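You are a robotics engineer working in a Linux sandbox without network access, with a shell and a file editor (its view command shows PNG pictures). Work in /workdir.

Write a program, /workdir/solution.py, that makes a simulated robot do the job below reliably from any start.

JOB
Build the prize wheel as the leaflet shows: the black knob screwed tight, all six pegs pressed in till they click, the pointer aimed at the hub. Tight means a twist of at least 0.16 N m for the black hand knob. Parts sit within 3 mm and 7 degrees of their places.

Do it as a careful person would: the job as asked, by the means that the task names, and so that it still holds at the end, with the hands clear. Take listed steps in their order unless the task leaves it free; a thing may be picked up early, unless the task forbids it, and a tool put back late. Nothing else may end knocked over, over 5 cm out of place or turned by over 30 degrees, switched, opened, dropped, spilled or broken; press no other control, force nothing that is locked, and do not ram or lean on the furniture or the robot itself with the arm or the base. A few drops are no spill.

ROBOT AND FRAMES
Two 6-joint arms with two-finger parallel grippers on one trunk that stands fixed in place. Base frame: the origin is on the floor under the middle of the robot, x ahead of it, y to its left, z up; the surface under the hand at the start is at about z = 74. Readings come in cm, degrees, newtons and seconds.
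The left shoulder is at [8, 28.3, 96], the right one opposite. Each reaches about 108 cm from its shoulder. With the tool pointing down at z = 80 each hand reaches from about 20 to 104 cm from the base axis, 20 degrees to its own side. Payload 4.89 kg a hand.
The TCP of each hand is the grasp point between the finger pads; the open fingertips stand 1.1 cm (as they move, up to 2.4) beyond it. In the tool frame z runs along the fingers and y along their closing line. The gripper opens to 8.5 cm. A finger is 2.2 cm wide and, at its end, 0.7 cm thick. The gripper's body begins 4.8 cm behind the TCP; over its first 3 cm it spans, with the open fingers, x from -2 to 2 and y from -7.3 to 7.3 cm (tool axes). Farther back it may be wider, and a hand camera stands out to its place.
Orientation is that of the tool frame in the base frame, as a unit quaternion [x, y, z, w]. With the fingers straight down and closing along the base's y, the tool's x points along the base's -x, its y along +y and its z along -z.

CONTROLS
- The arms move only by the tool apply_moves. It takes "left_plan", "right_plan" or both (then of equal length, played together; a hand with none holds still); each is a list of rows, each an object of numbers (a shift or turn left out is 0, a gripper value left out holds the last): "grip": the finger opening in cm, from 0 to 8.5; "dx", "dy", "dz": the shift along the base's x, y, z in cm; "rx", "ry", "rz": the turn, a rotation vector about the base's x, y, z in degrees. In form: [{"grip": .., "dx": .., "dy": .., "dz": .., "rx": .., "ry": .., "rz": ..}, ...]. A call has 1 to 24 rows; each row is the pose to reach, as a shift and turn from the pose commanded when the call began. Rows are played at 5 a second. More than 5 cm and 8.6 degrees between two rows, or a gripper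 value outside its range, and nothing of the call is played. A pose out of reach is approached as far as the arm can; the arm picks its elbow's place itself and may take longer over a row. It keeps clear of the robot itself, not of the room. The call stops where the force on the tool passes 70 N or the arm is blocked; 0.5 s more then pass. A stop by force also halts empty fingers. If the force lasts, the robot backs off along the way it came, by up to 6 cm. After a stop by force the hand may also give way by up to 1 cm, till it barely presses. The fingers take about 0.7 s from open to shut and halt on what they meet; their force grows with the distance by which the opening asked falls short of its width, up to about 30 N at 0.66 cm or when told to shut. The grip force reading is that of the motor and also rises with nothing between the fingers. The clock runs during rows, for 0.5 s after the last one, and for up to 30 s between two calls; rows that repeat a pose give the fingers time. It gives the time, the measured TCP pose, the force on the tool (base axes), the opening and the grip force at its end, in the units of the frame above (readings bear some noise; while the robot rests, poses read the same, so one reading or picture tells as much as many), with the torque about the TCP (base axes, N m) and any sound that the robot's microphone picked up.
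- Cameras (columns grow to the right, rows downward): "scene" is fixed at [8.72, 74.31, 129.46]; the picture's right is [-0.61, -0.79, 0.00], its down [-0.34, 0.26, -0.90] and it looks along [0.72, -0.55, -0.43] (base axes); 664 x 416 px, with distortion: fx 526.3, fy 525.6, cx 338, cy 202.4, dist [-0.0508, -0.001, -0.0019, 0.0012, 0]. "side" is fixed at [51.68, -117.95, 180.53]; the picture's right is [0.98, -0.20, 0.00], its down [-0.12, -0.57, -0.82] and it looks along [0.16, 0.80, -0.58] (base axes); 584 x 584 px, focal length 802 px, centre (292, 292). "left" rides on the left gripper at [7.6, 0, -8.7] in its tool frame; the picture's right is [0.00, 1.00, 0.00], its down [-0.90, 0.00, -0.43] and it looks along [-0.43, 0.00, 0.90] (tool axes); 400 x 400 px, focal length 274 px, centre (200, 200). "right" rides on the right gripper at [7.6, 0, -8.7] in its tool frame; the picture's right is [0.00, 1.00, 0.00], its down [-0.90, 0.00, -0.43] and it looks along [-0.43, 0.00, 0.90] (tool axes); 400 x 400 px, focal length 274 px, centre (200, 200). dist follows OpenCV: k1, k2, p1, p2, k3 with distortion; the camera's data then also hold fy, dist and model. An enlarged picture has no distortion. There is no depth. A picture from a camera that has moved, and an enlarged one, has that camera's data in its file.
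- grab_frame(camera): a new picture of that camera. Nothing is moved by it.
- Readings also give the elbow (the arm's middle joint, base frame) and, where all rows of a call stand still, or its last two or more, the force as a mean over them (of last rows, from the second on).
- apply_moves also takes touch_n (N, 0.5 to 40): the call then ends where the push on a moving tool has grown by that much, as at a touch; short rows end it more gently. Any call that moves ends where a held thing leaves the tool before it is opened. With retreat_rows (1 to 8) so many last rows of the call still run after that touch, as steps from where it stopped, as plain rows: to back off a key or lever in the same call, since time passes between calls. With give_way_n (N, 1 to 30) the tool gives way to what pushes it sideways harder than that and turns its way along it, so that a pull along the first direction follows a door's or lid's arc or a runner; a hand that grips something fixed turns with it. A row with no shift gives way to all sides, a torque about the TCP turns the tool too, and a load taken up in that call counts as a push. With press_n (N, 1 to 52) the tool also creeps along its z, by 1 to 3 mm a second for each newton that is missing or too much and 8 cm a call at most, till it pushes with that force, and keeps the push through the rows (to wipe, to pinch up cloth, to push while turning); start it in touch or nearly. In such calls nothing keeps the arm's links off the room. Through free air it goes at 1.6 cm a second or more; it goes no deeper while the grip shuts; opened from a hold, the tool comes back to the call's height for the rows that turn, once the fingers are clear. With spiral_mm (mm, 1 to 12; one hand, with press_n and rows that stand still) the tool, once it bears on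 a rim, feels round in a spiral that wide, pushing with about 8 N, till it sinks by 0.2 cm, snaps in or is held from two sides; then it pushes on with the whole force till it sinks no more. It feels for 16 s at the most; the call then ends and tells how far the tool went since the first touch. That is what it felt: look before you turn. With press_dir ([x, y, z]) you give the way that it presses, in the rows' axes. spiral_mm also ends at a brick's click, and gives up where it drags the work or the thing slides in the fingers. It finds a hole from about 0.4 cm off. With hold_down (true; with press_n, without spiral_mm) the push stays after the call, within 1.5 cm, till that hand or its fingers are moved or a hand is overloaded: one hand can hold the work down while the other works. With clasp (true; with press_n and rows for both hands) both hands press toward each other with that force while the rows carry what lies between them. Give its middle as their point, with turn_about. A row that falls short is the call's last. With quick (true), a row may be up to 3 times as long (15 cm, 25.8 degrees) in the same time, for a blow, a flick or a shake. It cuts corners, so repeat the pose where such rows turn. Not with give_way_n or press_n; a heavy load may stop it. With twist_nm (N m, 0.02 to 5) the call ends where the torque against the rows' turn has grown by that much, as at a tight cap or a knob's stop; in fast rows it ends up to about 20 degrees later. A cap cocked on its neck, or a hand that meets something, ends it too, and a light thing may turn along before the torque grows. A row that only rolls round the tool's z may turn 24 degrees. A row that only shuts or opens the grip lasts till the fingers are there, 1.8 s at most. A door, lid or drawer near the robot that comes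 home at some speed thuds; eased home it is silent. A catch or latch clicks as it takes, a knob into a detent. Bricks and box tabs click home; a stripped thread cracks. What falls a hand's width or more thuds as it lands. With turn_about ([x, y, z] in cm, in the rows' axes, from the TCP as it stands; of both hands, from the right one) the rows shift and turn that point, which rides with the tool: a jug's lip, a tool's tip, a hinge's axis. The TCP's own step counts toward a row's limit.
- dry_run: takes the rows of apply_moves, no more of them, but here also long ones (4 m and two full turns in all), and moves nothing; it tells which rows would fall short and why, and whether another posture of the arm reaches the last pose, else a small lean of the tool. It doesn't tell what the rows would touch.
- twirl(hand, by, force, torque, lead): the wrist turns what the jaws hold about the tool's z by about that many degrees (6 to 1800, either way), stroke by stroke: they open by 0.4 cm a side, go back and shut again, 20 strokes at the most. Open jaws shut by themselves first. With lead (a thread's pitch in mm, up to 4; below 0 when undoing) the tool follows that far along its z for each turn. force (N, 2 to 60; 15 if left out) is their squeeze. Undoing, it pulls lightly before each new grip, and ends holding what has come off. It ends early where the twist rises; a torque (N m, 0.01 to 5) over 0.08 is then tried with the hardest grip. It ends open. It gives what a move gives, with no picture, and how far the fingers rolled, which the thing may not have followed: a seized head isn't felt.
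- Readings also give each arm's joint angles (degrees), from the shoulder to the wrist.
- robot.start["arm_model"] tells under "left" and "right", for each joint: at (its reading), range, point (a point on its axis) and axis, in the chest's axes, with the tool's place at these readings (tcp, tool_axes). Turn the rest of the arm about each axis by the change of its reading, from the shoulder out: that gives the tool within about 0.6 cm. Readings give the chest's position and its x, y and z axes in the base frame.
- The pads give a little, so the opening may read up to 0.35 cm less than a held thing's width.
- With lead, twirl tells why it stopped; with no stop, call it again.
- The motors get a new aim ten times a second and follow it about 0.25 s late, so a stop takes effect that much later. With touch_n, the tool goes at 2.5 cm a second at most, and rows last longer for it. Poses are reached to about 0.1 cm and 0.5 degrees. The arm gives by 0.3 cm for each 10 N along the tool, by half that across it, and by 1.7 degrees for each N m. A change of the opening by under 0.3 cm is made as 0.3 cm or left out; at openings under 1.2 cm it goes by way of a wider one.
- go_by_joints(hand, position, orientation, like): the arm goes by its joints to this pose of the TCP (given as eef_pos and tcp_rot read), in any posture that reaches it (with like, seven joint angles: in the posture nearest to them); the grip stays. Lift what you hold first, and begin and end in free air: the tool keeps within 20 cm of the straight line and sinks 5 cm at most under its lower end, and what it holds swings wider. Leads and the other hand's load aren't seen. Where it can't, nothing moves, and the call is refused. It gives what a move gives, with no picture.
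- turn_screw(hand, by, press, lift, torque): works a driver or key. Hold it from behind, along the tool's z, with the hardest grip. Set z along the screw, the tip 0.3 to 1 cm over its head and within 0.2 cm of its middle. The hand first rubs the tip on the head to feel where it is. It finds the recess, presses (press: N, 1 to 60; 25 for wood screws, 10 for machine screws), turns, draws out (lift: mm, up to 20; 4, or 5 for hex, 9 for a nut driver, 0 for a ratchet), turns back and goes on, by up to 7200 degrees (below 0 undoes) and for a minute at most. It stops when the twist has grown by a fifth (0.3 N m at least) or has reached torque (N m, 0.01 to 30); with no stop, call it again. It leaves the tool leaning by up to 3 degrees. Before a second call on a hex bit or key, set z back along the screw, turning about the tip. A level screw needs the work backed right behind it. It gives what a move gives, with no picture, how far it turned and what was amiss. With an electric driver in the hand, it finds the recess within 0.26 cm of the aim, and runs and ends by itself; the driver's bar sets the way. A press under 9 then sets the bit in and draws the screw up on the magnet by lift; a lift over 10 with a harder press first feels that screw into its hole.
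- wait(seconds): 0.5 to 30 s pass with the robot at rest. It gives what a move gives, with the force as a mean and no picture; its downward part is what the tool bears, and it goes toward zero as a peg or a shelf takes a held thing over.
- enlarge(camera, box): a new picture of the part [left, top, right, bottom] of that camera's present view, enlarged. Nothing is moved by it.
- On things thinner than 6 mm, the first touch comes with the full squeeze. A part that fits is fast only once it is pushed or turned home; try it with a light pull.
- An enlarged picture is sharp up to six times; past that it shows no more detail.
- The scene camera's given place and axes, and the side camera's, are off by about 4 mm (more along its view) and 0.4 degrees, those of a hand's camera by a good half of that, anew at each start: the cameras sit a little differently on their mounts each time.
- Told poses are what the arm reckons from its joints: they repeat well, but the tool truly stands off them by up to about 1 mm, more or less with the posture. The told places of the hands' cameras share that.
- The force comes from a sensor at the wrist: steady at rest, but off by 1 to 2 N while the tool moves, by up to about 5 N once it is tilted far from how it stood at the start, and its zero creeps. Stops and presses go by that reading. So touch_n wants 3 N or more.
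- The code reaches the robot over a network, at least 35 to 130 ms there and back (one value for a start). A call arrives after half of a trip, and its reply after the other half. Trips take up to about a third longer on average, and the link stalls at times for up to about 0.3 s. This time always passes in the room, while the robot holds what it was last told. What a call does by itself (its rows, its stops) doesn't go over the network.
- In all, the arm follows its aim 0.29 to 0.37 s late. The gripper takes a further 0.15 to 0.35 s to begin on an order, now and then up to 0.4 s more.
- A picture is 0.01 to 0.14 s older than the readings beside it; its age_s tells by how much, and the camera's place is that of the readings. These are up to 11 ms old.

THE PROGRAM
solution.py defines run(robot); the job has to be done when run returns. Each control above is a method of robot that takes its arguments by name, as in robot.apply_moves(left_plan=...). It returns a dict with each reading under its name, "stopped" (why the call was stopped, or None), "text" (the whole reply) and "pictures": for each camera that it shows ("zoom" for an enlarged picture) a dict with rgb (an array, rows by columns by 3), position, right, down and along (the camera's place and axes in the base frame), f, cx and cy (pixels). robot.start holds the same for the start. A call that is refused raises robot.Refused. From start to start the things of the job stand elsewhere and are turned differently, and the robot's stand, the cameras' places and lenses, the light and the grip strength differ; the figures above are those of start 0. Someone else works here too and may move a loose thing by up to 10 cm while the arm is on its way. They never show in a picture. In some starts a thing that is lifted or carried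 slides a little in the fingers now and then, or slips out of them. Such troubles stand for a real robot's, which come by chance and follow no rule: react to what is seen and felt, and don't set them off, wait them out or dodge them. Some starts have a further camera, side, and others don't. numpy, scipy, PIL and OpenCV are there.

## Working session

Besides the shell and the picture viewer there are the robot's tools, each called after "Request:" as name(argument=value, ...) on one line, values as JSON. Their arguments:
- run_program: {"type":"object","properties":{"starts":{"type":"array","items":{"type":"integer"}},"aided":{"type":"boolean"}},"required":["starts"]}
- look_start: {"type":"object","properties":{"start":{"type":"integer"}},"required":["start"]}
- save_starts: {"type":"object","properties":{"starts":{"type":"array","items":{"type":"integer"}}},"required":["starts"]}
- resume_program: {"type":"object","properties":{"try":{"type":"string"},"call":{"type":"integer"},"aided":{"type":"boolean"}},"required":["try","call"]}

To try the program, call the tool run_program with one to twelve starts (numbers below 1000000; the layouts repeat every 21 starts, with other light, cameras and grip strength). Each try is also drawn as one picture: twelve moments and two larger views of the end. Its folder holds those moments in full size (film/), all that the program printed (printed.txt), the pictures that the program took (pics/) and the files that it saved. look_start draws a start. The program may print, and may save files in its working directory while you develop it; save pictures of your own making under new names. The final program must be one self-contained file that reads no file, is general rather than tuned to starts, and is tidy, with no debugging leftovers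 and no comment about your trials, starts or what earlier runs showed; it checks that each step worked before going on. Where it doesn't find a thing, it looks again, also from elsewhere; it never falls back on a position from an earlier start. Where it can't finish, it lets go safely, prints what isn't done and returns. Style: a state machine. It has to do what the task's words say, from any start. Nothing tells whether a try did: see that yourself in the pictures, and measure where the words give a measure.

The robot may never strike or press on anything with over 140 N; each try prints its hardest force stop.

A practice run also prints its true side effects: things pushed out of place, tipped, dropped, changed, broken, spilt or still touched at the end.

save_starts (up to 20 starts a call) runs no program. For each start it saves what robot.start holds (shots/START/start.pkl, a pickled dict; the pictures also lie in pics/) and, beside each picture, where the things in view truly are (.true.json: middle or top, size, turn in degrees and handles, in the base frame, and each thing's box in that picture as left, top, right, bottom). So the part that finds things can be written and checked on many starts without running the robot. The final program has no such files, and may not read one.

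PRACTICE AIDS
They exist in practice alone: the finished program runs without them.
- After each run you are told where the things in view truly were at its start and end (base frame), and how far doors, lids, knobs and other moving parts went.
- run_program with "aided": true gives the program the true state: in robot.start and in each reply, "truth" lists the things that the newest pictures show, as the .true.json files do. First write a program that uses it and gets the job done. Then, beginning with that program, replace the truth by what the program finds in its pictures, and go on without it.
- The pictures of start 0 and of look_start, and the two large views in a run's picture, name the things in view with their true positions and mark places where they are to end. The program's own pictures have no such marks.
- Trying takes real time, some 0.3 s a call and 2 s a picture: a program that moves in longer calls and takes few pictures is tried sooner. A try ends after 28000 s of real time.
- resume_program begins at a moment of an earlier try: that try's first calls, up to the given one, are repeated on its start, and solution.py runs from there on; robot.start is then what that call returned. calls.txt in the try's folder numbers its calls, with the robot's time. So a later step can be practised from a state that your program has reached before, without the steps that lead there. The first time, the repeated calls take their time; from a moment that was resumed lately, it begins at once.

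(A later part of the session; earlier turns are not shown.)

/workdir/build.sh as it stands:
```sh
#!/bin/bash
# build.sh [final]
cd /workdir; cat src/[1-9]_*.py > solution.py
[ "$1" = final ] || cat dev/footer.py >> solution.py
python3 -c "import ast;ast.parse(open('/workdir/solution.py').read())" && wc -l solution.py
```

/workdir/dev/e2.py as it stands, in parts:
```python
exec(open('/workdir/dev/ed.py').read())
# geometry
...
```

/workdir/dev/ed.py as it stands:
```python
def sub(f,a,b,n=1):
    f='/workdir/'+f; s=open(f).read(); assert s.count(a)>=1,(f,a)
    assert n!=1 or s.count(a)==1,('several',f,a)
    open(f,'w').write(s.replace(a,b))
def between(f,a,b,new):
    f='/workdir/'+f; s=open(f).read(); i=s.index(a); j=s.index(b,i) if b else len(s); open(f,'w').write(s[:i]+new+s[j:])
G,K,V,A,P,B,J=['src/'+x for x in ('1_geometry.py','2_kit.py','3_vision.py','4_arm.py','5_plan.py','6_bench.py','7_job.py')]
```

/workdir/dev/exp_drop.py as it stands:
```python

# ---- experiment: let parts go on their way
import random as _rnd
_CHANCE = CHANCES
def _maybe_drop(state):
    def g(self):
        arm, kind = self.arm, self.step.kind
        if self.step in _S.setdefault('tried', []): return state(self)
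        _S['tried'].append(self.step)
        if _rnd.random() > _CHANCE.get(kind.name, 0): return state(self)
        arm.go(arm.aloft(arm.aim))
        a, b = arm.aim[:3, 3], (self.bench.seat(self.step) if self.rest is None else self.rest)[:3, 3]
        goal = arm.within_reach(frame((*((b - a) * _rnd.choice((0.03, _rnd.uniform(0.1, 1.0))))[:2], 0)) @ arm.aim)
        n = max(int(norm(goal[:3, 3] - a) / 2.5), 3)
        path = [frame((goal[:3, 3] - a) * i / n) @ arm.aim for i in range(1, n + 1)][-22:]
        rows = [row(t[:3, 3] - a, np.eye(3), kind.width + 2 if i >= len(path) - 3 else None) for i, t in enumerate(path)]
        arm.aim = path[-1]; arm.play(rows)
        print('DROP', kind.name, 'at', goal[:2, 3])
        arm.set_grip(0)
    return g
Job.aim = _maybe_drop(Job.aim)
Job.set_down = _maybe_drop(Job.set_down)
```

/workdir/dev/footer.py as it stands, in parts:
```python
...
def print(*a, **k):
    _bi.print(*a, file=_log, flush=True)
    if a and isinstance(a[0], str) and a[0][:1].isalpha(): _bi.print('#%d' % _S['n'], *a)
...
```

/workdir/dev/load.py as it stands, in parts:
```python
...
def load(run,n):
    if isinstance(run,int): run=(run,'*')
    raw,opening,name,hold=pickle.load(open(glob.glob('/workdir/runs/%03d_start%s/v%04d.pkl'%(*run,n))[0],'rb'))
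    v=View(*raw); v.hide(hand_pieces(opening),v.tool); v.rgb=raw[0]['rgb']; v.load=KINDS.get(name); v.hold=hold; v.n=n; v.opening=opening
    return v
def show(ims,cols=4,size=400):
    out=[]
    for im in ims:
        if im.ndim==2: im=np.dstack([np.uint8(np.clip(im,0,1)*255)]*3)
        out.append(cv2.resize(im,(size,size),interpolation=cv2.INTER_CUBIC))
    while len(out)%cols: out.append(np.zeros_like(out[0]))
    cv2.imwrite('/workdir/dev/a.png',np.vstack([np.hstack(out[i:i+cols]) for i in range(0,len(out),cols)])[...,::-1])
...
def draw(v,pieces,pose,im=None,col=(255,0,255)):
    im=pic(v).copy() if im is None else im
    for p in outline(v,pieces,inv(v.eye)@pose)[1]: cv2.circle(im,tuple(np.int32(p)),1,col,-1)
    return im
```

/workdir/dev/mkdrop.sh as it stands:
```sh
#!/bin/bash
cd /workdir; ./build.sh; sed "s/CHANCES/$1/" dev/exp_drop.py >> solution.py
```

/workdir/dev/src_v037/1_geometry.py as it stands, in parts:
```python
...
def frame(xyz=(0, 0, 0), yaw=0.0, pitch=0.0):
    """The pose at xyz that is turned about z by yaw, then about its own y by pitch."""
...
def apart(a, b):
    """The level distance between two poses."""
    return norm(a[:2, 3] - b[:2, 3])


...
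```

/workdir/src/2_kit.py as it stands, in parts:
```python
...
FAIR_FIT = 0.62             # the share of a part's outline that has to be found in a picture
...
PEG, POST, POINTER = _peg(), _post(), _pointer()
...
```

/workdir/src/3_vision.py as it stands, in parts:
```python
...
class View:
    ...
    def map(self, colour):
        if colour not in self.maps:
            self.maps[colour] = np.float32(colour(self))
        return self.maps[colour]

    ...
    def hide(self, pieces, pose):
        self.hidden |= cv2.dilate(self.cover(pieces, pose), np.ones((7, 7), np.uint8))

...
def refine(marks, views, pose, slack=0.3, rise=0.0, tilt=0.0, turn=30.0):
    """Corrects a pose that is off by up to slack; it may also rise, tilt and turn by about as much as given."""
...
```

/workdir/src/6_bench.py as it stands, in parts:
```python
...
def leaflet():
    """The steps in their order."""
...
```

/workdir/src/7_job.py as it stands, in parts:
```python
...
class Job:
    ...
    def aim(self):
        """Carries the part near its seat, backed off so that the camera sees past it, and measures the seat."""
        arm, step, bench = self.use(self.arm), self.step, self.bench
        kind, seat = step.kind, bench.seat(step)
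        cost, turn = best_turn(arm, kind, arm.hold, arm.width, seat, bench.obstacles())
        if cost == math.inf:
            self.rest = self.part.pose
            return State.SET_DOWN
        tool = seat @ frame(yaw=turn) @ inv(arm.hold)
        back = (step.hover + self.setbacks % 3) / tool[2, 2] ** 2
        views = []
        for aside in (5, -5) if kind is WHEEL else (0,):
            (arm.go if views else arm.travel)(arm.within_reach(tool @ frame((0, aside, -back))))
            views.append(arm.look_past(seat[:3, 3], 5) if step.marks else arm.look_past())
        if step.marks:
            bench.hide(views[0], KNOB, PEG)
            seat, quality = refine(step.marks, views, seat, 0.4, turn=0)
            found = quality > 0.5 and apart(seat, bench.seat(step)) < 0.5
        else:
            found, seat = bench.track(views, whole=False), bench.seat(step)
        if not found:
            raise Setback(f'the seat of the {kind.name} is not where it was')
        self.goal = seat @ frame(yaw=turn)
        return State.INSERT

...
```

Request:
run_program(starts=[76,77,78,79,80,81,82,84,85,86,87,88])

```text
start 76: the program ran to its end; ended at 790 s after 380 calls; force stops 0; side effects: none; picture: runs/038_start76/film.png
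truly, at the start (base frame, cm): walnut wheel base middle [87.5, 19.0, 77.6], turned -93.0 degrees; white bearing disc middle [69.1, 22.5, 74.4], turned -53.0 degrees; rainbow wheel middle [87.8, 47.2, 75.4], turned -100.0 degrees; thick brass washer middle [93.5, -16.5, 76.3], turned -90.0 degrees; square pointer post middle [93.5, -6.3, 77.3], turned -90.0 degrees; red pointer middle [93.5, -11.7, 76.6], turned -2.0 degrees; white wheel peg middle [76.2, -8.4, 76.2], turned -90.0 degrees; white wheel peg middle [80.8, -8.4, 76.2], turned -90.0 degrees; white wheel peg middle [76.2, -13.0, 76.2], turned -90.0 degrees; white wheel peg middle [80.8, -13.0, 76.2], turned -90.0 degrees; white wheel peg middle [76.2, -17.6, 76.2], turned -90.0 degrees; white wheel peg middle [80.8, -17.6, 76.2], turned -90.0 degrees; black hand knob middle [79.8, -1.2, 75.3], turned 136.0 degrees; gold ball finial middle [73.5, 62.0, 75.1], turned -90.0 degrees
truly, at the end (base frame, cm): walnut wheel base middle [87.4, 19.0, 77.6], turned -96.0 degrees; white bearing disc middle [87.6, 20.9, 76.4], turned -61.0 degrees; rainbow wheel middle [87.6, 20.9, 78.2], turned -98.0 degrees; thick brass washer middle [87.6, 20.9, 79.8], turned -128.0 degrees; square pointer post middle [86.3, 9.8, 77.2], turned -6.0 degrees; red pointer middle [86.3, 10.2, 79.1], turned -96.0 degrees; white wheel peg middle [86.6, 13.6, 78.4], turned -71.0 degrees; white wheel peg middle [93.5, 16.4, 78.4], turned -72.0 degrees; white wheel peg middle [94.4, 23.8, 78.4], turned -69.0 degrees; white wheel peg middle [80.8, 18.1, 78.4], turned -63.0 degrees; white wheel peg middle [88.6, 28.3, 78.4], turned -70.0 degrees; white wheel peg middle [81.8, 25.4, 78.4], turned -70.0 degrees; black hand knob middle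 [87.6, 20.9, 81.5], turned 150.0 degrees; gold ball finial middle [73.5, 62.0, 75.1], turned -90.0 degrees
#378 the prize wheel is built

start 77: the program ran to its end; ended at 846 s after 383 calls; force stops 0; side effects: none; picture: runs/038_start77/film.png
truly, at the start (base frame, cm): walnut wheel base middle [85.9, 5.5, 77.6], turned 6.0 degrees; white bearing disc middle [84.3, 22.5, 74.4], turned -14.0 degrees; rainbow wheel middle [87.4, 40.6, 75.4], turned 83.0 degrees; thick brass washer middle [89.1, -22.6, 76.3], turned -36.0 degrees; square pointer post middle [88.5, -11.3, 77.3], turned -90.0 degrees; red pointer middle [88.8, -16.8, 76.6], turned 5.0 degrees; white wheel peg middle [71.2, -13.4, 76.2], turned -90.0 degrees; white wheel peg middle [75.8, -13.4, 76.2], turned -90.0 degrees; white wheel peg middle [71.2, -18.0, 76.2], turned -90.0 degrees; white wheel peg middle [75.8, -18.0, 76.2], turned -90.0 degrees; white wheel peg middle [71.2, -22.6, 76.2], turned -90.0 degrees; white wheel peg middle [75.8, -22.6, 76.2], turned -90.0 degrees; black hand knob middle [65.1, 11.1, 75.3], turned 40.0 degrees
truly, at the end (base frame, cm): walnut wheel base middle [85.9, 5.3, 77.6], turned -2.0 degrees; white bearing disc middle [84.1, 5.4, 76.4], turned -47.0 degrees; rainbow wheel middle [84.0, 5.4, 78.2], turned -3.0 degrees; thick brass washer middle [84.0, 5.4, 79.8], turned 5.0 degrees; square pointer post middle [95.2, 4.9, 77.2], turned -92.0 degrees; red pointer middle [94.9, 4.9, 79.1], turned -2.0 degrees; white wheel peg middle [91.4, 4.9, 78.4], turned -78.0 degrees; white wheel peg middle [88.1, 11.5, 78.4], turned -78.0 degrees; white wheel peg middle [80.7, 12.0, 78.4], turned -77.0 degrees; white wheel peg middle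 [87.4, -1.2, 78.4], turned -64.0 degrees; white wheel peg middle [80.0, -0.8, 78.4], turned -79.0 degrees; white wheel peg middle [76.7, 5.8, 78.4], turned -63.0 degrees; black hand knob middle [84.0, 5.4, 81.5], turned 63.0 degrees; gold ball finial middle [68.5, 57.0, 75.1], turned -90.0 degrees; gold ball finial middle [68.5, 62.5, 75.1], turned -90.0 degrees; candy chalkboard middle [68.5, 71.3, 78.4], turned -90.0 degrees
#381 the prize wheel is built

start 78: the program ran to its end; ended at 797 s after 369 calls; force stops 0; side effects: none; picture: runs/038_start78/film.png
truly, at the start (base frame, cm): walnut wheel base middle [81.4, 5.9, 77.6], turned -94.0 degrees; white bearing disc middle [65.0, 37.0, 74.4], turned -177.0 degrees; rainbow wheel middle [81.2, 31.9, 75.4], turned 98.0 degrees; thick brass washer middle [88.5, -21.5, 76.3], turned -90.0 degrees; square pointer post middle [88.5, -11.3, 77.3], turned -90.0 degrees; red pointer middle [88.7, -16.4, 76.6], turned 4.0 degrees; white wheel peg middle [71.2, -13.4, 76.2], turned -90.0 degrees; white wheel peg middle [75.8, -13.4, 76.2], turned -90.0 degrees; white wheel peg middle [71.2, -18.0, 76.2], turned -90.0 degrees; white wheel peg middle [75.8, -18.0, 76.2], turned -90.0 degrees; white wheel peg middle [71.2, -22.6, 76.2], turned -90.0 degrees; white wheel peg middle [75.8, -22.6, 76.2], turned -90.0 degrees; black hand knob middle [65.7, 9.2, 75.3], turned -167.0 degrees
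truly, at the end (base frame, cm): walnut wheel base middle [81.4, 5.8, 77.6], turned -96.0 degrees; white bearing disc middle [81.6, 7.7, 76.4], turned 146.0 degrees; rainbow wheel middle [81.6, 7.7, 78.2], turned -97.0 degrees; thick brass washer middle [81.6, 7.7, 79.8], turned -127.0 degrees; square pointer post middle [80.5, -3.5, 77.2], turned -5.0 degrees; red pointer middle [80.6, -3.1, 79.1], turned -95.0 degrees; white wheel peg middle [88.4, 10.6, 78.4], turned -66.0 degrees; white wheel peg middle [82.5, 15.0, 78.4], turned -67.0 degrees; white wheel peg middle [87.5, 3.3, 78.4], turned -83.0 degrees; white wheel peg middle [74.8, 4.8, 78.4], turned -82.0 degrees; white wheel peg middle [80.7, 0.4, 78.4], turned -68.0 degrees; white wheel peg middle [75.7, 12.1, 78.4], turned -81.0 degrees; black hand knob middle [81.6, 7.7, 81.5], turned -152.0 degrees; gold ball finial middle [68.5, 57.0, 75.1], turned -90.0 degrees; gold ball finial middle [68.5, 62.5, 75.1], turned -90.0 degrees; orange candy cup middle [77.5, 60.0, 75.7], turned -90.0 degrees
#367 the prize wheel is built

start 79: the program ran to its end; ended at 758 s after 371 calls; force stops 0; side effects: none; picture: runs/038_start79/film.png
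truly, at the start (base frame, cm): walnut wheel base middle [88.8, 17.6, 77.6], turned -94.0 degrees; white bearing disc middle [67.1, 29.2, 74.4], turned -144.0 degrees; rainbow wheel middle [88.9, 45.4, 75.4], turned 171.0 degrees; thick brass washer middle [87.9, -11.2, 76.3], turned 6.0 degrees; square pointer post middle [88.5, -1.3, 77.3], turned -90.0 degrees; red pointer middle [88.1, -6.5, 76.6], turned 0.0 degrees; white wheel peg middle [71.2, -3.4, 76.2], turned -90.0 degrees; white wheel peg middle [75.8, -3.4, 76.2], turned -90.0 degrees; white wheel peg middle [71.2, -8.0, 76.2], turned -90.0 degrees; white wheel peg middle [75.8, -8.0, 76.2], turned -90.0 degrees; white wheel peg middle [71.2, -12.6, 76.2], turned -90.0 degrees; white wheel peg middle [75.8, -12.6, 76.2], turned -90.0 degrees; black hand knob middle [73.8, 20.9, 75.3], turned 32.0 degrees
truly, at the end (base frame, cm): walnut wheel base middle [88.7, 17.5, 77.6], turned -95.0 degrees; white bearing disc middle [88.9, 19.4, 76.4], turned -148.0 degrees; rainbow wheel middle [88.9, 19.4, 78.2], turned -93.0 degrees; thick brass washer middle [88.9, 19.4, 79.8], turned 63.0 degrees; square pointer post middle [88.0, 8.3, 77.2], turned 176.0 degrees; red pointer middle [88.1, 8.6, 79.1], turned -94.0 degrees; white wheel peg middle [95.1, 15.4, 78.4], turned -65.0 degrees; white wheel peg middle [88.5, 12.0, 78.4], turned -64.0 degrees; white wheel peg middle [82.3, 16.1, 78.4], turned -64.0 degrees; white wheel peg middle [82.7, 23.4, 78.4], turned -63.0 degrees; white wheel peg middle [89.3, 26.8, 78.4], turned -48.0 degrees; white wheel peg middle [95.5, 22.8, 78.4], turned -48.0 degrees; black hand knob middle [88.9, 19.4, 81.5], turned 36.0 degrees
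#71 pick: the wheel is not where it was
#369 the prize wheel is built

start 80: the program ran to its end; ended at 875 s after 410 calls; force stops 0; side effects: none; picture: runs/038_start80/film.png
truly, at the start (base frame, cm): walnut wheel base middle [90.2, 10.2, 77.6], turned -73.0 degrees; white bearing disc middle [71.2, 22.1, 74.4], turned -177.0 degrees; rainbow wheel middle [88.5, 38.4, 75.4], turned -23.0 degrees; thick brass washer middle [93.5, -21.5, 76.3], turned -90.0 degrees; square pointer post middle [93.5, -11.3, 77.3], turned -90.0 degrees; red pointer middle [93.1, -16.5, 76.6], turned 0.0 degrees; white wheel peg middle [76.2, -13.4, 76.2], turned -90.0 degrees; white wheel peg middle [80.8, -13.4, 76.2], turned -90.0 degrees; white wheel peg middle [76.2, -18.0, 76.2], turned -90.0 degrees; white wheel peg middle [80.8, -18.0, 76.2], turned -90.0 degrees; white wheel peg middle [76.2, -22.6, 76.2], turned -90.0 degrees; white wheel peg middle [80.8, -22.6, 76.2], turned -90.0 degrees; black hand knob middle [69.2, -6.0, 75.3], turned 26.0 degrees
truly, at the end (base frame, cm): walnut wheel base middle [89.9, 10.1, 77.6], turned -80.0 degrees; white bearing disc middle [89.6, 12.0, 76.4], turned 163.0 degrees; rainbow wheel middle [89.6, 12.0, 78.2], turned -82.0 degrees; thick brass washer middle [89.6, 12.0, 79.8], turned -126.0 degrees; square pointer post middle [91.5, 1.0, 77.2], turned -170.0 degrees; red pointer middle [91.4, 1.4, 79.1], turned -80.0 degrees; white wheel peg middle [95.4, 16.6, 78.4], turned -66.0 degrees; white wheel peg middle [88.5, 19.3, 78.4], turned -66.0 degrees; white wheel peg middle [96.5, 9.2, 78.4], turned -83.0 degrees; white wheel peg middle [82.7, 14.7, 78.4], turned -82.0 degrees; white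 wheel peg middle [90.7, 4.7, 78.4], turned -52.0 degrees; white wheel peg middle [83.8, 7.4, 78.4], turned -67.0 degrees; black hand knob middle [89.6, 12.0, 81.5], turned 47.0 degrees; gold ball finial middle [73.5, 57.0, 75.1], turned -90.0 degrees; gold ball finial middle [73.5, 62.5, 75.1], turned -90.0 degrees; candy chalkboard middle [73.5, 71.3, 78.4], turned -90.0 degrees
#408 the prize wheel is built

start 81: the program ran to its end; ended at 740 s after 354 calls; force stops 0; side effects: none; picture: runs/038_start81/film.png
truly, at the start (base frame, cm): walnut wheel base middle [86.0, 13.9, 77.6], turned -5.0 degrees; white bearing disc middle [70.1, 30.7, 74.4], turned -58.0 degrees; rainbow wheel middle [87.8, 41.1, 75.4], turned -113.0 degrees; thick brass washer middle [88.5, -11.5, 76.3], turned -90.0 degrees; square pointer post middle [88.5, -1.3, 77.3], turned -90.0 degrees; red pointer middle [88.1, -6.5, 76.6], turned 0.0 degrees; white wheel peg middle [71.2, -3.4, 76.2], turned -90.0 degrees; white wheel peg middle [75.8, -3.4, 76.2], turned -90.0 degrees; white wheel peg middle [71.2, -8.0, 76.2], turned -90.0 degrees; white wheel peg middle [75.8, -8.0, 76.2], turned -90.0 degrees; white wheel peg middle [71.2, -12.6, 76.2], turned -90.0 degrees; white wheel peg middle [75.8, -12.6, 76.2], turned -90.0 degrees; black hand knob middle [65.6, 7.1, 75.3], turned -10.0 degrees; gold ball finial middle [68.5, 67.0, 75.1], turned -90.0 degrees
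truly, at the end (base frame, cm): walnut wheel base middle [86.0, 13.8, 77.6], turned -6.0 degrees; white bearing disc middle [84.1, 14.0, 76.4], turned -64.0 degrees; rainbow wheel middle [84.1, 14.0, 78.2], turned -6.0 degrees; thick brass washer middle [84.1, 14.0, 79.8], turned -111.0 degrees; square pointer post middle [95.2, 12.9, 77.2], turned -96.0 degrees; red pointer middle [94.9, 12.9, 79.1], turned -6.0 degrees; white wheel peg middle [91.5, 13.2, 78.4], turned -53.0 degrees; white wheel peg middle [79.7, 8.1, 78.4], turned -68.0 degrees; white wheel peg middle [87.1, 7.3, 78.4], turned -85.0 degrees; white wheel peg middle [76.8, 14.9, 78.4], turned -68.0 degrees; white wheel peg middle [81.2, 20.8, 78.4], turned -69.0 degrees; white wheel peg middle [88.5, 20.0, 78.4], turned -52.0 degrees; black hand knob middle [84.1, 14.0, 81.5], turned 3.0 degrees; gold ball finial middle [68.5, 67.0, 75.1], turned -90.0 degrees
#352 the prize wheel is built

start 82: the program ran to its end; ended at 874 s after 424 calls; force stops 0; side effects: none; picture: runs/038_start82/film.png
truly, at the start (base frame, cm): walnut wheel base middle [83.6, 8.2, 77.6], turned -92.0 degrees; white bearing disc middle [66.3, 15.8, 74.4], turned -151.0 degrees; rainbow wheel middle [79.4, 40.1, 75.4], turned 140.0 degrees; thick brass washer middle [83.5, -21.5, 76.3], turned -90.0 degrees; square pointer post middle [83.5, -11.3, 77.3], turned -90.0 degrees; red pointer middle [83.9, -16.4, 76.6], turned 4.0 degrees; white wheel peg middle [66.2, -13.4, 76.2], turned -90.0 degrees; white wheel peg middle [70.8, -13.4, 76.2], turned -90.0 degrees; white wheel peg middle [66.2, -18.0, 76.2], turned -90.0 degrees; white wheel peg middle [70.8, -18.0, 76.2], turned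 -90.0 degrees; white wheel peg middle [66.2, -22.6, 76.2], turned -90.0 degrees; white wheel peg middle [70.8, -22.6, 76.2], turned -90.0 degrees; black hand knob middle [66.1, 5.1, 75.3], turned -16.0 degrees
truly, at the end (base frame, cm): walnut wheel base middle [83.3, 8.1, 77.6], turned -100.0 degrees; white bearing disc middle [83.7, 10.0, 76.4], turned -161.0 degrees; rainbow wheel middle [83.7, 10.0, 78.2], turned -101.0 degrees; thick brass washer middle [83.7, 10.0, 79.8], turned -101.0 degrees; square pointer post middle [81.7, -1.0, 77.2], turned -10.0 degrees; red pointer middle [81.7, -0.7, 79.1], turned -100.0 degrees; white wheel peg middle [78.1, 14.8, 78.4], turned -72.0 degrees; white wheel peg middle [90.6, 12.5, 78.4], turned -72.0 degrees; white wheel peg middle [76.7, 7.5, 78.4], turned -86.0 degrees; white wheel peg middle [85.0, 17.3, 78.4], turned -70.0 degrees; white wheel peg middle [89.3, 5.2, 78.4], turned -72.0 degrees; white wheel peg middle [82.3, 2.7, 78.4], turned -40.0 degrees; black hand knob middle [83.6, 10.0, 81.5], turned -31.0 degrees; gold ball finial middle [63.5, 57.0, 75.1], turned -90.0 degrees; gold ball finial middle [63.5, 62.5, 75.1], turned -90.0 degrees; candy chalkboard middle [63.5, 71.3, 78.4], turned -90.0 degrees
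#85 aim: the wheel slipped out of the fingers
#282 aim: the peg slipped out of the fingers
#422 the prize wheel is built

start 84: the program ran to its end; ended at 793 s after 376 calls; force stops 0; side effects: none; picture: runs/038_start84/film.png
truly, at the start (base frame, cm): walnut wheel base middle [86.4, 18.4, 77.6], turned -108.0 degrees; white bearing disc middle [66.5, 35.2, 74.4], turned 145.0 degrees; rainbow wheel middle [85.4, 54.4, 75.4], turned 4.0 degrees; thick brass washer middle [88.5, -11.5, 76.3], turned -90.0 degrees; square pointer post middle [88.5, -1.3, 77.3], turned -90.0 degrees; red pointer middle [88.1, -6.5, 76.6], turned 0.0 degrees; white wheel peg middle [71.2, -3.4, 76.2], turned -90.0 degrees; white wheel peg middle [75.8, -3.4, 76.2], turned -90.0 degrees; white wheel peg middle [71.2, -8.0, 76.2], turned -90.0 degrees; white wheel peg middle [75.8, -8.0, 76.2], turned -90.0 degrees; white wheel peg middle [71.2, -12.6, 76.2], turned -90.0 degrees; white wheel peg middle [75.8, -12.6, 76.2], turned -90.0 degrees; black hand knob middle [68.5, 12.1, 75.3], turned -141.0 degrees
truly, at the end (base frame, cm): walnut wheel base middle [86.4, 18.4, 77.6], turned -110.0 degrees; white bearing disc middle [87.0, 20.2, 76.4], turned 142.0 degrees; rainbow wheel middle [87.1, 20.2, 78.2], turned -108.0 degrees; thick brass washer middle [87.1, 20.2, 79.8], turned -33.0 degrees; square pointer post middle [83.2, 9.6, 77.2], turned -19.0 degrees; red pointer middle [83.3, 10.0, 79.1], turned -110.0 degrees; white wheel peg middle [94.3, 21.7, 78.4], turned -63.0 degrees; white wheel peg middle [92.0, 14.7, 78.4], turned -64.0 degrees; white wheel peg middle [84.7, 13.2, 78.4], turned -80.0 degrees; white wheel peg middle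 [82.1, 25.7, 78.4], turned -63.0 degrees; white wheel peg middle [79.8, 18.7, 78.4], turned -64.0 degrees; white wheel peg middle [89.4, 27.2, 78.4], turned -63.0 degrees; black hand knob middle [87.0, 20.2, 81.5], turned -101.0 degrees; gold ball finial middle [68.5, 67.0, 75.1], turned -90.0 degrees; gold ball finial middle [68.5, 72.5, 75.1], turned -90.0 degrees
#56 aim: the disc slipped out of the fingers
#374 the prize wheel is built

start 85: the program ran to its end; ended at 814 s after 394 calls; force stops 0; side effects: none; picture: runs/038_start85/film.png
truly, at the start (base frame, cm): walnut wheel base middle [82.0, 11.5, 77.6], turned -93.0 degrees; white bearing disc middle [68.7, 34.3, 74.4], turned 69.0 degrees; rainbow wheel middle [90.7, 37.7, 75.4], turned -95.0 degrees; thick brass washer middle [88.5, -16.5, 76.3], turned -90.0 degrees; square pointer post middle [88.5, -6.3, 77.3], turned -90.0 degrees; red pointer middle [88.9, -12.0, 76.6], turned 3.0 degrees; white wheel peg middle [71.2, -8.4, 76.2], turned -90.0 degrees; white wheel peg middle [75.8, -8.4, 76.2], turned -90.0 degrees; white wheel peg middle [71.2, -13.0, 76.2], turned -90.0 degrees; white wheel peg middle [75.8, -13.0, 76.2], turned -90.0 degrees; white wheel peg middle [71.2, -17.6, 76.2], turned -90.0 degrees; white wheel peg middle [75.8, -17.6, 76.2], turned -90.0 degrees; black hand knob middle [60.9, 3.1, 75.3], turned -146.0 degrees
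truly, at the end (base frame, cm): walnut wheel base middle [82.0, 11.5, 77.6], turned -94.0 degrees; white bearing disc middle [82.1, 13.3, 76.4], turned 51.0 degrees; rainbow wheel middle [82.1, 13.3, 78.2], turned -93.0 degrees; thick brass washer middle [82.1, 13.4, 79.8], turned -139.0 degrees; square pointer post middle [81.4, 2.1, 77.2], turned -3.0 degrees; red pointer middle [81.5, 2.5, 79.1], turned -93.0 degrees; white wheel peg middle [82.5, 20.7, 78.4], turned -95.0 degrees; white wheel peg middle [88.7, 16.7, 78.4], turned -63.0 degrees; white wheel peg middle [88.3, 9.3, 78.4], turned -80.0 degrees; white wheel peg middle [81.7, 6.0, 78.4], turned -79.0 degrees; white wheel peg middle [75.5, 10.0, 78.4], turned -79.0 degrees; white wheel peg middle [75.9, 17.4, 78.4], turned -63.0 degrees; black hand knob middle [82.1, 13.3, 81.5], turned -148.0 degrees
#275 aim: the peg slipped out of the fingers
#392 the prize wheel is built

start 86: the program ran to its end; ended at 887 s after 385 calls; force stops 0; side effects: none; picture: runs/038_start86/film.png
truly, at the start (base frame, cm): walnut wheel base middle [86.5, 15.8, 77.6], turned -176.0 degrees; white bearing disc middle [73.4, 36.7, 74.4], turned 16.0 degrees; rainbow wheel middle [88.1, 45.7, 75.4], turned 171.0 degrees; thick brass washer middle [88.5, -11.5, 76.3], turned -90.0 degrees; square pointer post middle [88.5, -1.3, 77.3], turned -90.0 degrees; red pointer middle [88.5, -5.6, 76.6], turned -4.0 degrees; white wheel peg middle [71.2, -3.4, 76.2], turned -90.0 degrees; white wheel peg middle [75.8, -3.4, 76.2], turned -90.0 degrees; white wheel peg middle [71.2, -8.0, 76.2], turned -90.0 degrees; white wheel peg middle [75.8, -8.0, 76.2], turned -90.0 degrees; white wheel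 peg middle [71.2, -12.6, 76.2], turned -90.0 degrees; white wheel peg middle [75.8, -12.6, 76.2], turned -90.0 degrees; black hand knob middle [68.3, 15.3, 75.3], turned -150.0 degrees
truly, at the end (base frame, cm): walnut wheel base middle [86.4, 15.8, 77.6], turned -177.0 degrees; white bearing disc middle [88.3, 16.0, 76.4], turned 5.0 degrees; rainbow wheel middle [88.3, 15.9, 78.2], turned -172.0 degrees; thick brass washer middle [88.3, 15.9, 79.8], turned -52.0 degrees; square pointer post middle [77.1, 15.3, 77.2], turned -87.0 degrees; red pointer middle [77.5, 15.4, 79.1], turned -177.0 degrees; white wheel peg middle [95.7, 16.9, 78.4], turned -68.0 degrees; white wheel peg middle [85.5, 9.1, 78.4], turned -53.0 degrees; white wheel peg middle [92.9, 10.1, 78.4], turned -68.0 degrees; white wheel peg middle [83.8, 21.8, 78.4], turned -67.0 degrees; white wheel peg middle [81.0, 15.0, 78.5], turned -69.0 degrees; white wheel peg middle [91.1, 22.8, 78.4], turned -52.0 degrees; black hand knob middle [88.3, 16.0, 81.5], turned -109.0 degrees; gold ball finial middle [68.5, 67.0, 75.1], turned -90.0 degrees; gold ball finial middle [68.5, 72.5, 75.1], turned -90.0 degrees
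#358 insert: the pointer does not go in
#383 the prize wheel is built

start 87: the program ran to its end; ended at 839 s after 387 calls; force stops 0; side effects: none; picture: runs/038_start87/film.png
truly, at the start (base frame, cm): walnut wheel base middle [87.0, 4.1, 77.6], turned -92.0 degrees; white bearing disc middle [67.1, 12.7, 74.4], turned 119.0 degrees; rainbow wheel middle [77.4, 30.9, 75.4], turned 11.0 degrees; thick brass washer middle [88.5, -25.9, 76.3], turned -89.0 degrees; square pointer post middle [88.5, -16.3, 77.3], turned -90.0 degrees; red pointer middle [88.1, -21.5, 76.6], turned 0.0 degrees; white wheel peg middle [71.2, -18.4, 76.2], turned -90.0 degrees; white wheel peg middle [75.8, -18.4, 76.2], turned -90.0 degrees; white wheel peg middle [71.2, -23.0, 76.2], turned -90.0 degrees; white wheel peg middle [75.8, -23.0, 76.2], turned -90.0 degrees; white wheel peg middle [71.2, -27.6, 76.2], turned -90.0 degrees; white wheel peg middle [75.8, -27.6, 76.2], turned -90.0 degrees; black hand knob middle [68.9, 2.1, 75.3], turned 132.0 degrees
truly, at the end (base frame, cm): walnut wheel base middle [86.9, 4.2, 77.6], turned -96.0 degrees; white bearing disc middle [87.1, 6.1, 76.4], turned 112.0 degrees; rainbow wheel middle [87.1, 6.0, 78.2], turned -98.0 degrees; thick brass washer middle [87.2, 6.0, 79.8], turned -8.0 degrees; square pointer post middle [85.9, -5.1, 77.2], turned -5.0 degrees; red pointer middle [85.9, -4.7, 79.1], turned -96.0 degrees; white wheel peg middle [88.1, 13.4, 78.4], turned -68.0 degrees; white wheel peg middle [94.0, 8.8, 78.4], turned -83.0 degrees; white wheel peg middle [93.0, 1.5, 78.5], turned -66.0 degrees; white wheel peg middle [80.3, 3.3, 78.4], turned -69.0 degrees; white wheel peg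 middle [86.1, -1.3, 78.4], turned -68.0 degrees; white wheel peg middle [81.3, 10.6, 78.4], turned -94.0 degrees; black hand knob middle [87.1, 6.1, 81.5], turned -141.0 degrees; gold ball finial middle [68.5, 52.0, 75.1], turned -90.0 degrees; gold ball finial middle [68.5, 57.5, 75.1], turned -90.0 degrees; candy chalkboard middle [68.5, 66.3, 78.4], turned -90.0 degrees
#385 the prize wheel is built

start 88: the program ran to its end; ended at 848 s after 384 calls; force stops 0; side effects: none; picture: runs/038_start88/film.png
truly, at the start (base frame, cm): walnut wheel base middle [82.7, 9.7, 77.6], turned -100.0 degrees; white bearing disc middle [60.6, 33.4, 74.4], turned 18.0 degrees; rainbow wheel middle [77.6, 39.0, 75.4], turned -11.0 degrees; thick brass washer middle [83.5, -21.5, 76.3], turned -90.0 degrees; square pointer post middle [83.5, -11.3, 77.3], turned -90.0 degrees; red pointer middle [83.1, -16.5, 76.6], turned 0.0 degrees; white wheel peg middle [66.2, -13.4, 76.2], turned -90.0 degrees; white wheel peg middle [70.8, -13.4, 76.2], turned -90.0 degrees; white wheel peg middle [66.2, -18.0, 76.2], turned -90.0 degrees; white wheel peg middle [70.8, -18.0, 76.2], turned -90.0 degrees; white wheel peg middle [66.2, -22.6, 76.2], turned -90.0 degrees; white wheel peg middle [70.8, -22.6, 76.2], turned -90.0 degrees; black hand knob middle [64.2, 1.5, 75.3], turned -34.0 degrees; gold ball finial middle [63.5, 57.0, 75.1], turned -90.0 degrees; orange candy cup middle [72.5, 60.0, 75.7], turned -90.0 degrees; gold ball finial middle [63.5, 62.5, 75.1], turned -90.0 degrees
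truly, at the end (base frame, cm): walnut wheel base middle [82.7, 9.7, 77.6], turned -100.0 degrees; white bearing disc middle [83.0, 11.6, 76.4], turned 8.0 degrees; rainbow wheel middle [83.0, 11.6, 78.2], turned -100.0 degrees; thick brass washer middle [83.0, 11.6, 79.8], turned 6.0 degrees; square pointer post middle [81.0, 0.5, 77.2], turned -10.0 degrees; red pointer middle [81.1, 0.9, 79.1], turned -100.0 degrees; white wheel peg middle [84.3, 18.8, 78.4], turned -73.0 degrees; white wheel peg middle [81.8, 4.3, 78.4], turned -70.0 degrees; white wheel peg middle [88.7, 6.8, 78.4], turned -71.0 degrees; white wheel peg middle [76.1, 9.0, 78.4], turned -71.0 degrees; white wheel peg middle [90.0, 14.1, 78.4], turned -54.0 degrees; white wheel peg middle [77.3, 16.3, 78.4], turned -55.0 degrees; black hand knob middle [83.0, 11.6, 81.5], turned -30.0 degrees; gold ball finial middle [63.5, 57.0, 75.1], turned -90.0 degrees; gold ball finial middle [63.5, 62.5, 75.1], turned -90.0 degrees; candy chalkboard middle [63.5, 71.3, 78.4], turned -90.0 degrees
#382 the prize wheel is built
```

```bash
cd /workdir; for d in runs/038_*; do echo -n "$d snaps $(grep -c "snap" $d/log.txt) press_n: $(grep snap $d/log.txt | grep -o "press_n': [0-9]*" | cut -d' ' -f2 | tr '\n' ' ') knob "; sed -n '/== tighten/,/== check/p' $d/log.txt | grep -o "T\[[^]]*\]" | awk -F', ' '{gsub(/]/,"",$3); if($3>m)m=$3} END{print m}'; done; sed -n '/== pick pointer/,$p' runs/038_start86/log.txt | cut -c1-170 | head -48
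```

```text
runs/038_start76 snaps 6 press_n: 12 12 12 12 12 12  knob 0.3
runs/038_start77 snaps 6 press_n: 12 12 12 12 12 12  knob 0.32
runs/038_start78 snaps 6 press_n: 12 12 12 12 12 12  knob 0.28
runs/038_start79 snaps 6 press_n: 12 12 12 12 12 12  knob 0.25
runs/038_start80 snaps 6 press_n: 12 12 12 12 12 12  knob 0.26
runs/038_start81 snaps 6 press_n: 12 12 12 12 12 12  knob 0.24
runs/038_start82 snaps 6 press_n: 12 12 12 12 12 12  knob 0.24
runs/038_start84 snaps 6 press_n: 12 12 12 12 12 12  knob 0.26
runs/038_start85 snaps 6 press_n: 12 12 12 12 12 12  knob 0.3
runs/038_start86 snaps 6 press_n: 12 12 12 12 12 12  knob 0.26
runs/038_start87 snaps 6 press_n: 12 12 12 12 12 12  knob 0.26
runs/038_start88 snaps 6 press_n: 12 12 12 12 12 12  knob 0.26
== pick pointer  cpu 34
   #338 t734 r  [89.33 -5.76 7.41 y-3.9 l0.0] F[ 0.2 -0.1  0.3] T[0.02, 0.01, -0.01] o3.35  
      fit v339 scarlet q0.98 [ 0.01 -0.03 -0.   -0.    0.    0.07]
        -> [88.94 -5.72 2.05 y-3.8 t0.0]
   #340 t735 r  [89.35 -5.73 5.91 y-3.8 l0.0] F[-0.1  0.5  0.5] T[-0.07, -0.02, -0.01] o3.35  
   #341 t737 r {'touch_n': 8} [89.38 -5.74 4.52 y-3.8 l0.0] F[0.1 0.4 0.8] T[-0.06, 0.02, -0.01] o3.35  
   #342 t738 r  [89.38 -5.74 4.53 y-3.8 l0.0] F[0.  0.4 0.9] T[-0.06, 0.01, -0.01] o2.20  
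   #343 t740 r  [89.36 -5.75 5.28 y-3.8 l0.0] F[ 0.2  0.3 -0.5] T[-0.04, 0.02, -0.02] o2.20  
== aim pointer  cpu 34
   #344 t745 r  [82.86 4.16 13.01 y87.0 l-0.2] F[0.4 0.2 0.5] T[-0.02, 0.05, -0.02] o2.20  
   #345 t749 r  [76.24 14.83 13.08 y-176.9 l-0.1] F[0.2 0.  0.2] T[0.0, 0.01, -0.01] o2.20  
      fit v346 beech q0.52 [ 0.2   0.07 -0.    0.   -0.    0.  ]
        -> [77.37 15.31 4.60 y-176.8 t0.0]
== insert pointer  cpu 34
   #347 t751 r  [76.95 15.31 9.29 y-177.0 l-0.2] F[-0.3  0.3  0.9] T[-0.05, -0.05, -0.01] o2.20  
   #348 t753 r {'touch_n': 5} [76.96 15.33 8.45 y-177.0 l-0.2] F[0.1 0.3 1.9] T[-0.01, -0.03, 0.0] o2.20 STOP stopped in row 6 (right hand): touch 
      gap 1.37
   #349 t755 r {'press_n': 6} [76.95 15.32 8.44 y-177.0 l-0.3] F[ 0.3 -0.1  5.5] T[0.01, 0.03, -0.01] o2.20  
      gap 1.36
   #350 t757 r {'touch_n': 5} [76.94 15.32 8.45 y-177.0 l-0.2] F[0.2 0.5 1.4] T[-0.05, 0.0, -0.02] o2.20 STOP stopped in row 3 (right hand): touch 
      gap 1.37
   #351 t774 r {'press_n': 10, 'spiral_mm': 4} [77.04 15.40 8.42 y-176.4 l-0.1] F[ 0.3 -0.1  6.8] T[-0.09, 0.01, 0.0] o2.20  ['the right tool went since the first touch: 
      gap 1.34
   #352 t775 r {'touch_n': 5} [77.04 15.40 8.43 y-176.4 l0.0] F[0.5 0.6 2.5] T[-0.12, 0.02, 0.01] o2.20 STOP stopped in row 3 (right hand): touch 
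      gap 1.35
   #353 t793 r {'press_n': 10, 'spiral_mm': 4} [77.03 15.41 8.41 y-176.9 l-0.5] F[1.3 0.6 7.7] T[-0.04, 0.01, 0.0] o2.20  ['the right tool went since the first touch: [-0
      gap 1.33
   #354 t794 r {'touch_n': 5} [77.01 15.40 8.43 y-177.0 l-0.6] F[0.4 0.4 1.5] T[-0.07, 0.01, 0.0] o2.20 STOP stopped in row 3 (right hand): touch 
      gap 1.35
   #355 t811 r {'press_n': 14, 'spiral_mm': 4} [76.99 15.37 8.39 y-176.7 l-0.1] F[0.1 2.4 6.5] T[-0.06, 0.01, 0.0] o2.20  ['the right tool went since the first touch: [0.
      gap 1.31
   #356 t812 r {'touch_n': 5} [77.01 15.39 8.40 y-176.7 l0.1] F[0.1 0.6 1.5] T[-0.11, 0.0, 0.0] o2.20 STOP stopped in row 3 (right hand): touch 
      gap 1.32
   #357 t830 r {'press_n': 14, 'spiral_mm': 4} [77.00 15.43 8.38 y-177.6 l-0.5] F[0.  1.7 7. ] T[0.01, 0.03, 0.0] o2.20  ['the right tool went since the first touch: [0.0
      gap 1.30
   #358 t831 r {'touch_n': 5} [77.02 15.44 8.39 y-176.7 l-0.3] F[0.6 0.2 1.1] T[-0.05, 0.02, 0.0] o2.20 STOP stopped in row 3 (right hand): touch 
      gap 1.31
insert: the pointer does not go in
== recover pointer  cpu 35
   #359 t834 r {'touch_n': 7} [76.32 14.78 12.89 y-176.7 l-0.3] F[ 0.1  0.3 -0.2] T[-0.04, 0.02, -0.01] o2.20  
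   #360 t839 r  [79.91 13.34 19.56 y59.3 l12.4] F[ 0.   0.1 -0.7] T[-0.02, -0.04, -0.03] o2.20  
   #361 t841 r  [80.80 13.01 21.19 y28.0 l15.3] F[-0.6 -0.6 -0.7] T[0.09, -0.12, -0.02] o2.20  
      fit v362 painted q1.00 [ 0.02  0.02  0.    0.   -0.   -0.  ]
        -> [88.39 15.87 2.80 y-176.8 t0.0]
      fit v362 off_cloth q1.00 [ 0.01  0.02 -0.   -0.   -0.   -0.07]
        -> [88.37 15.89 -0.00 y-176.8 t0.0]
      fit v362 off_cloth q1.00 [ 0.01  0.02 -0.   -0.   -0.   -4.84]
        -> [88.37 15.89 -0.00 y-176.8 t0.0]
```

```bash
cd /workdir; sed -n '/fit v362 painted/,$p' runs/038_start86/log.txt | cut -c1-170 | sed -n '7,44p' | grep -v "^   #"; cat > /tmp/t.py <<'E'
exec(open('/workdir/dev/load.py').read())
import re
ims=[];qs=[]
for f in sorted(glob.glob('/workdir/runs/03[3-8]_*/log.txt')):
    run=tuple(int(x) for x in re.findall(r'(\d+)_start(\d+)',f)[0]); s=open(f).read()
    for m in re.finditer(r'== aim pointer.*\n(?:   #.*\n)*\s+fit v(\d+) beech q(\S+) \[(.*)\]\n\s+-> \[(\S+) (\S+) (\S+) y(\S+)',s):
        d=np.array(m[3].split(),float)[:2]; qs.append((float(m[2]),run,int(m[1]),d,frame(list(map(float,m.groups()[3:6])),float(m[7]))))
qs.sort(key=lambda q:q[0])
print([(q[0],q[1][1],round(norm(q[3]),2)) for q in qs])
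marks=leaflet()[-1].marks
for q in qs[:4]:
    v=load(q[1],q[2]); v.hide(POINTER.solid,v.tool@v.hold); ims+=[draw(v,marks[0][0],q[4]),v.map(beech)*(1-.6*v.hidden)]
show(ims,4,340)
E
python3 /tmp/t.py
```

```text
== aim pointer  cpu 35
      fit v365 beech q0.72 [ 0.01  0.03 -0.    0.    0.    0.  ]
        -> [77.19 15.31 4.60 y-176.8 t0.0]
== insert pointer  cpu 35
      gap 0.42
      gap 0.38
      gap 0.40
      gap 0.38
      gap 0.39
      gap 0.39
      gap 0.40
      gap 0.37
      gap 0.31
      gap 0.28
== check pointer  cpu 35
      fit v381 painted q0.90 [ 0.    0.02  0.    0.   -0.    0.  ]
        -> [88.39 15.89 2.80 y-172.2 t0.0]
      fit v381 off_cloth q1.00 [-0.01  0.01 -0.   -0.   -0.    0.02]
        -> [88.36 15.91 -0.00 y-176.8 t0.0]
      fit v381 off_cloth q1.00 [-0.01  0.01 -0.   -0.   -0.   -4.82]
        -> [88.36 15.91 -0.00 y-176.8 t0.0]
[(0.52, 86, np.float64(0.21)), (0.67, 43, np.float64(0.03)), (0.68, 78, np.float64(0.04)), (0.72, 51, np.float64(0.13)), (0.72, 86, np.float64(0.03)), (0.74, 61, np.float64(0.1)), (0.76, 47, np.float64(0.02)), (0.77, 76, np.float64(0.09)), (0.78, 40, np.float64(0.04)), (0.79, 45, np.float64(0.06)), (0.81, 50, np.float64(0.06)), (0.81, 54, np.float64(0.01)), (0.81, 72, np.float64(0.08)), (0.81, 79, np.float64(0.03)), (0.82, 84, np.float64(0.06)), (0.83, 44, np.float64(0.02)), (0.83, 65, np.float64(0.08)), (0.83, 85, np.float64(0.06)), (0.84, 82, np.float64(0.1)), (0.85, 53, np.float64(0.03)), (0.85, 70, np.float64(0.09)), (0.86, 49, np.float64(0.01)), (0.86, 77, np.float64(0.17)), (0.87, 80, np.float64(0.06)), (0.88, 74, np.float64(0.02)), (0.88, 87, np.float64(0.03)), (0.89, 36, np.float64(0.02)), (0.89, 42, np.float64(0.08)), (0.89, 46, np.float64(0.06)), (0.9, 88, np.float64(0.05)), (0.91, 59, np.float64(0.04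)), (0.92, 75, np.float64(0.11)), (0.95, 55, np.float64(0.17)), (0.95, 68, np.float64(0.03)), (0.95, 81, np.float64(0.05)), (0.96, 63, np.float64(0.06)), (0.96, 69, np.float64(0.04)), (0.97, 67, np.float64(0.07)), (0.97, 60, np.float64(0.01)), (0.97, 71, np.float64(0.13)), (0.98, 39, np.float64(0.08)), (0.99, 48, np.float64(0.06)), (0.99, 52, np.float64(0.02))]
```

View /workdir/dev/a.png

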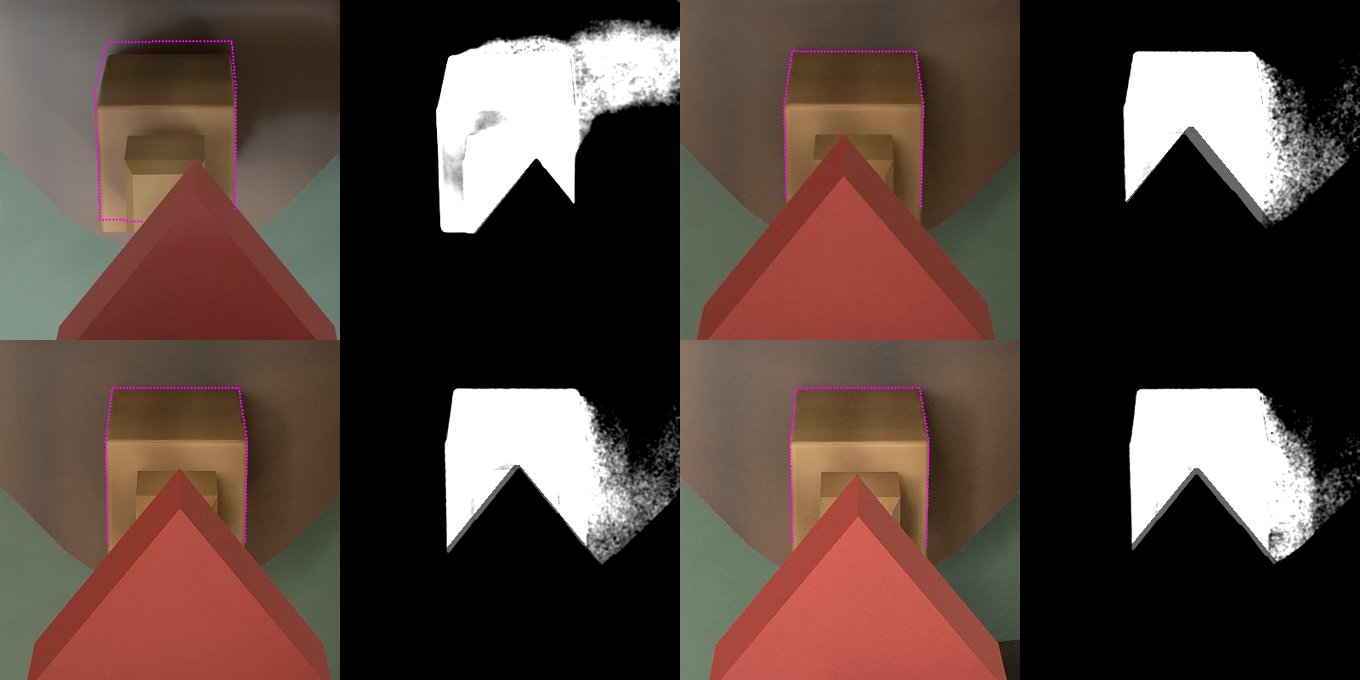

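```bash
cd /workdir; cat > /tmp/e.py <<'E'
exec(open('/workdir/dev/ed.py').read())
sub(J,'''            seat, quality = refine(step.marks, views, seat, 0.4, turn=0)
            found = quality > 0.5 and apart(seat, bench.seat(step)) < 0.5
''','''            seen, quality = refine(step.marks, views, seat, 0.4, turn=0)
            found = quality > 0.5 and apart(seen, seat) < 0.5
            seat = seen if quality > FAIR_FIT else seat
''')
E
python3 /tmp/e.py; dev/mkdrop.sh "dict(disc=.4,wheel=.3,washer=.9,knob=.7,peg=.2,post=.5,pointer=.9)"
```

```text
1926 solution.py
```

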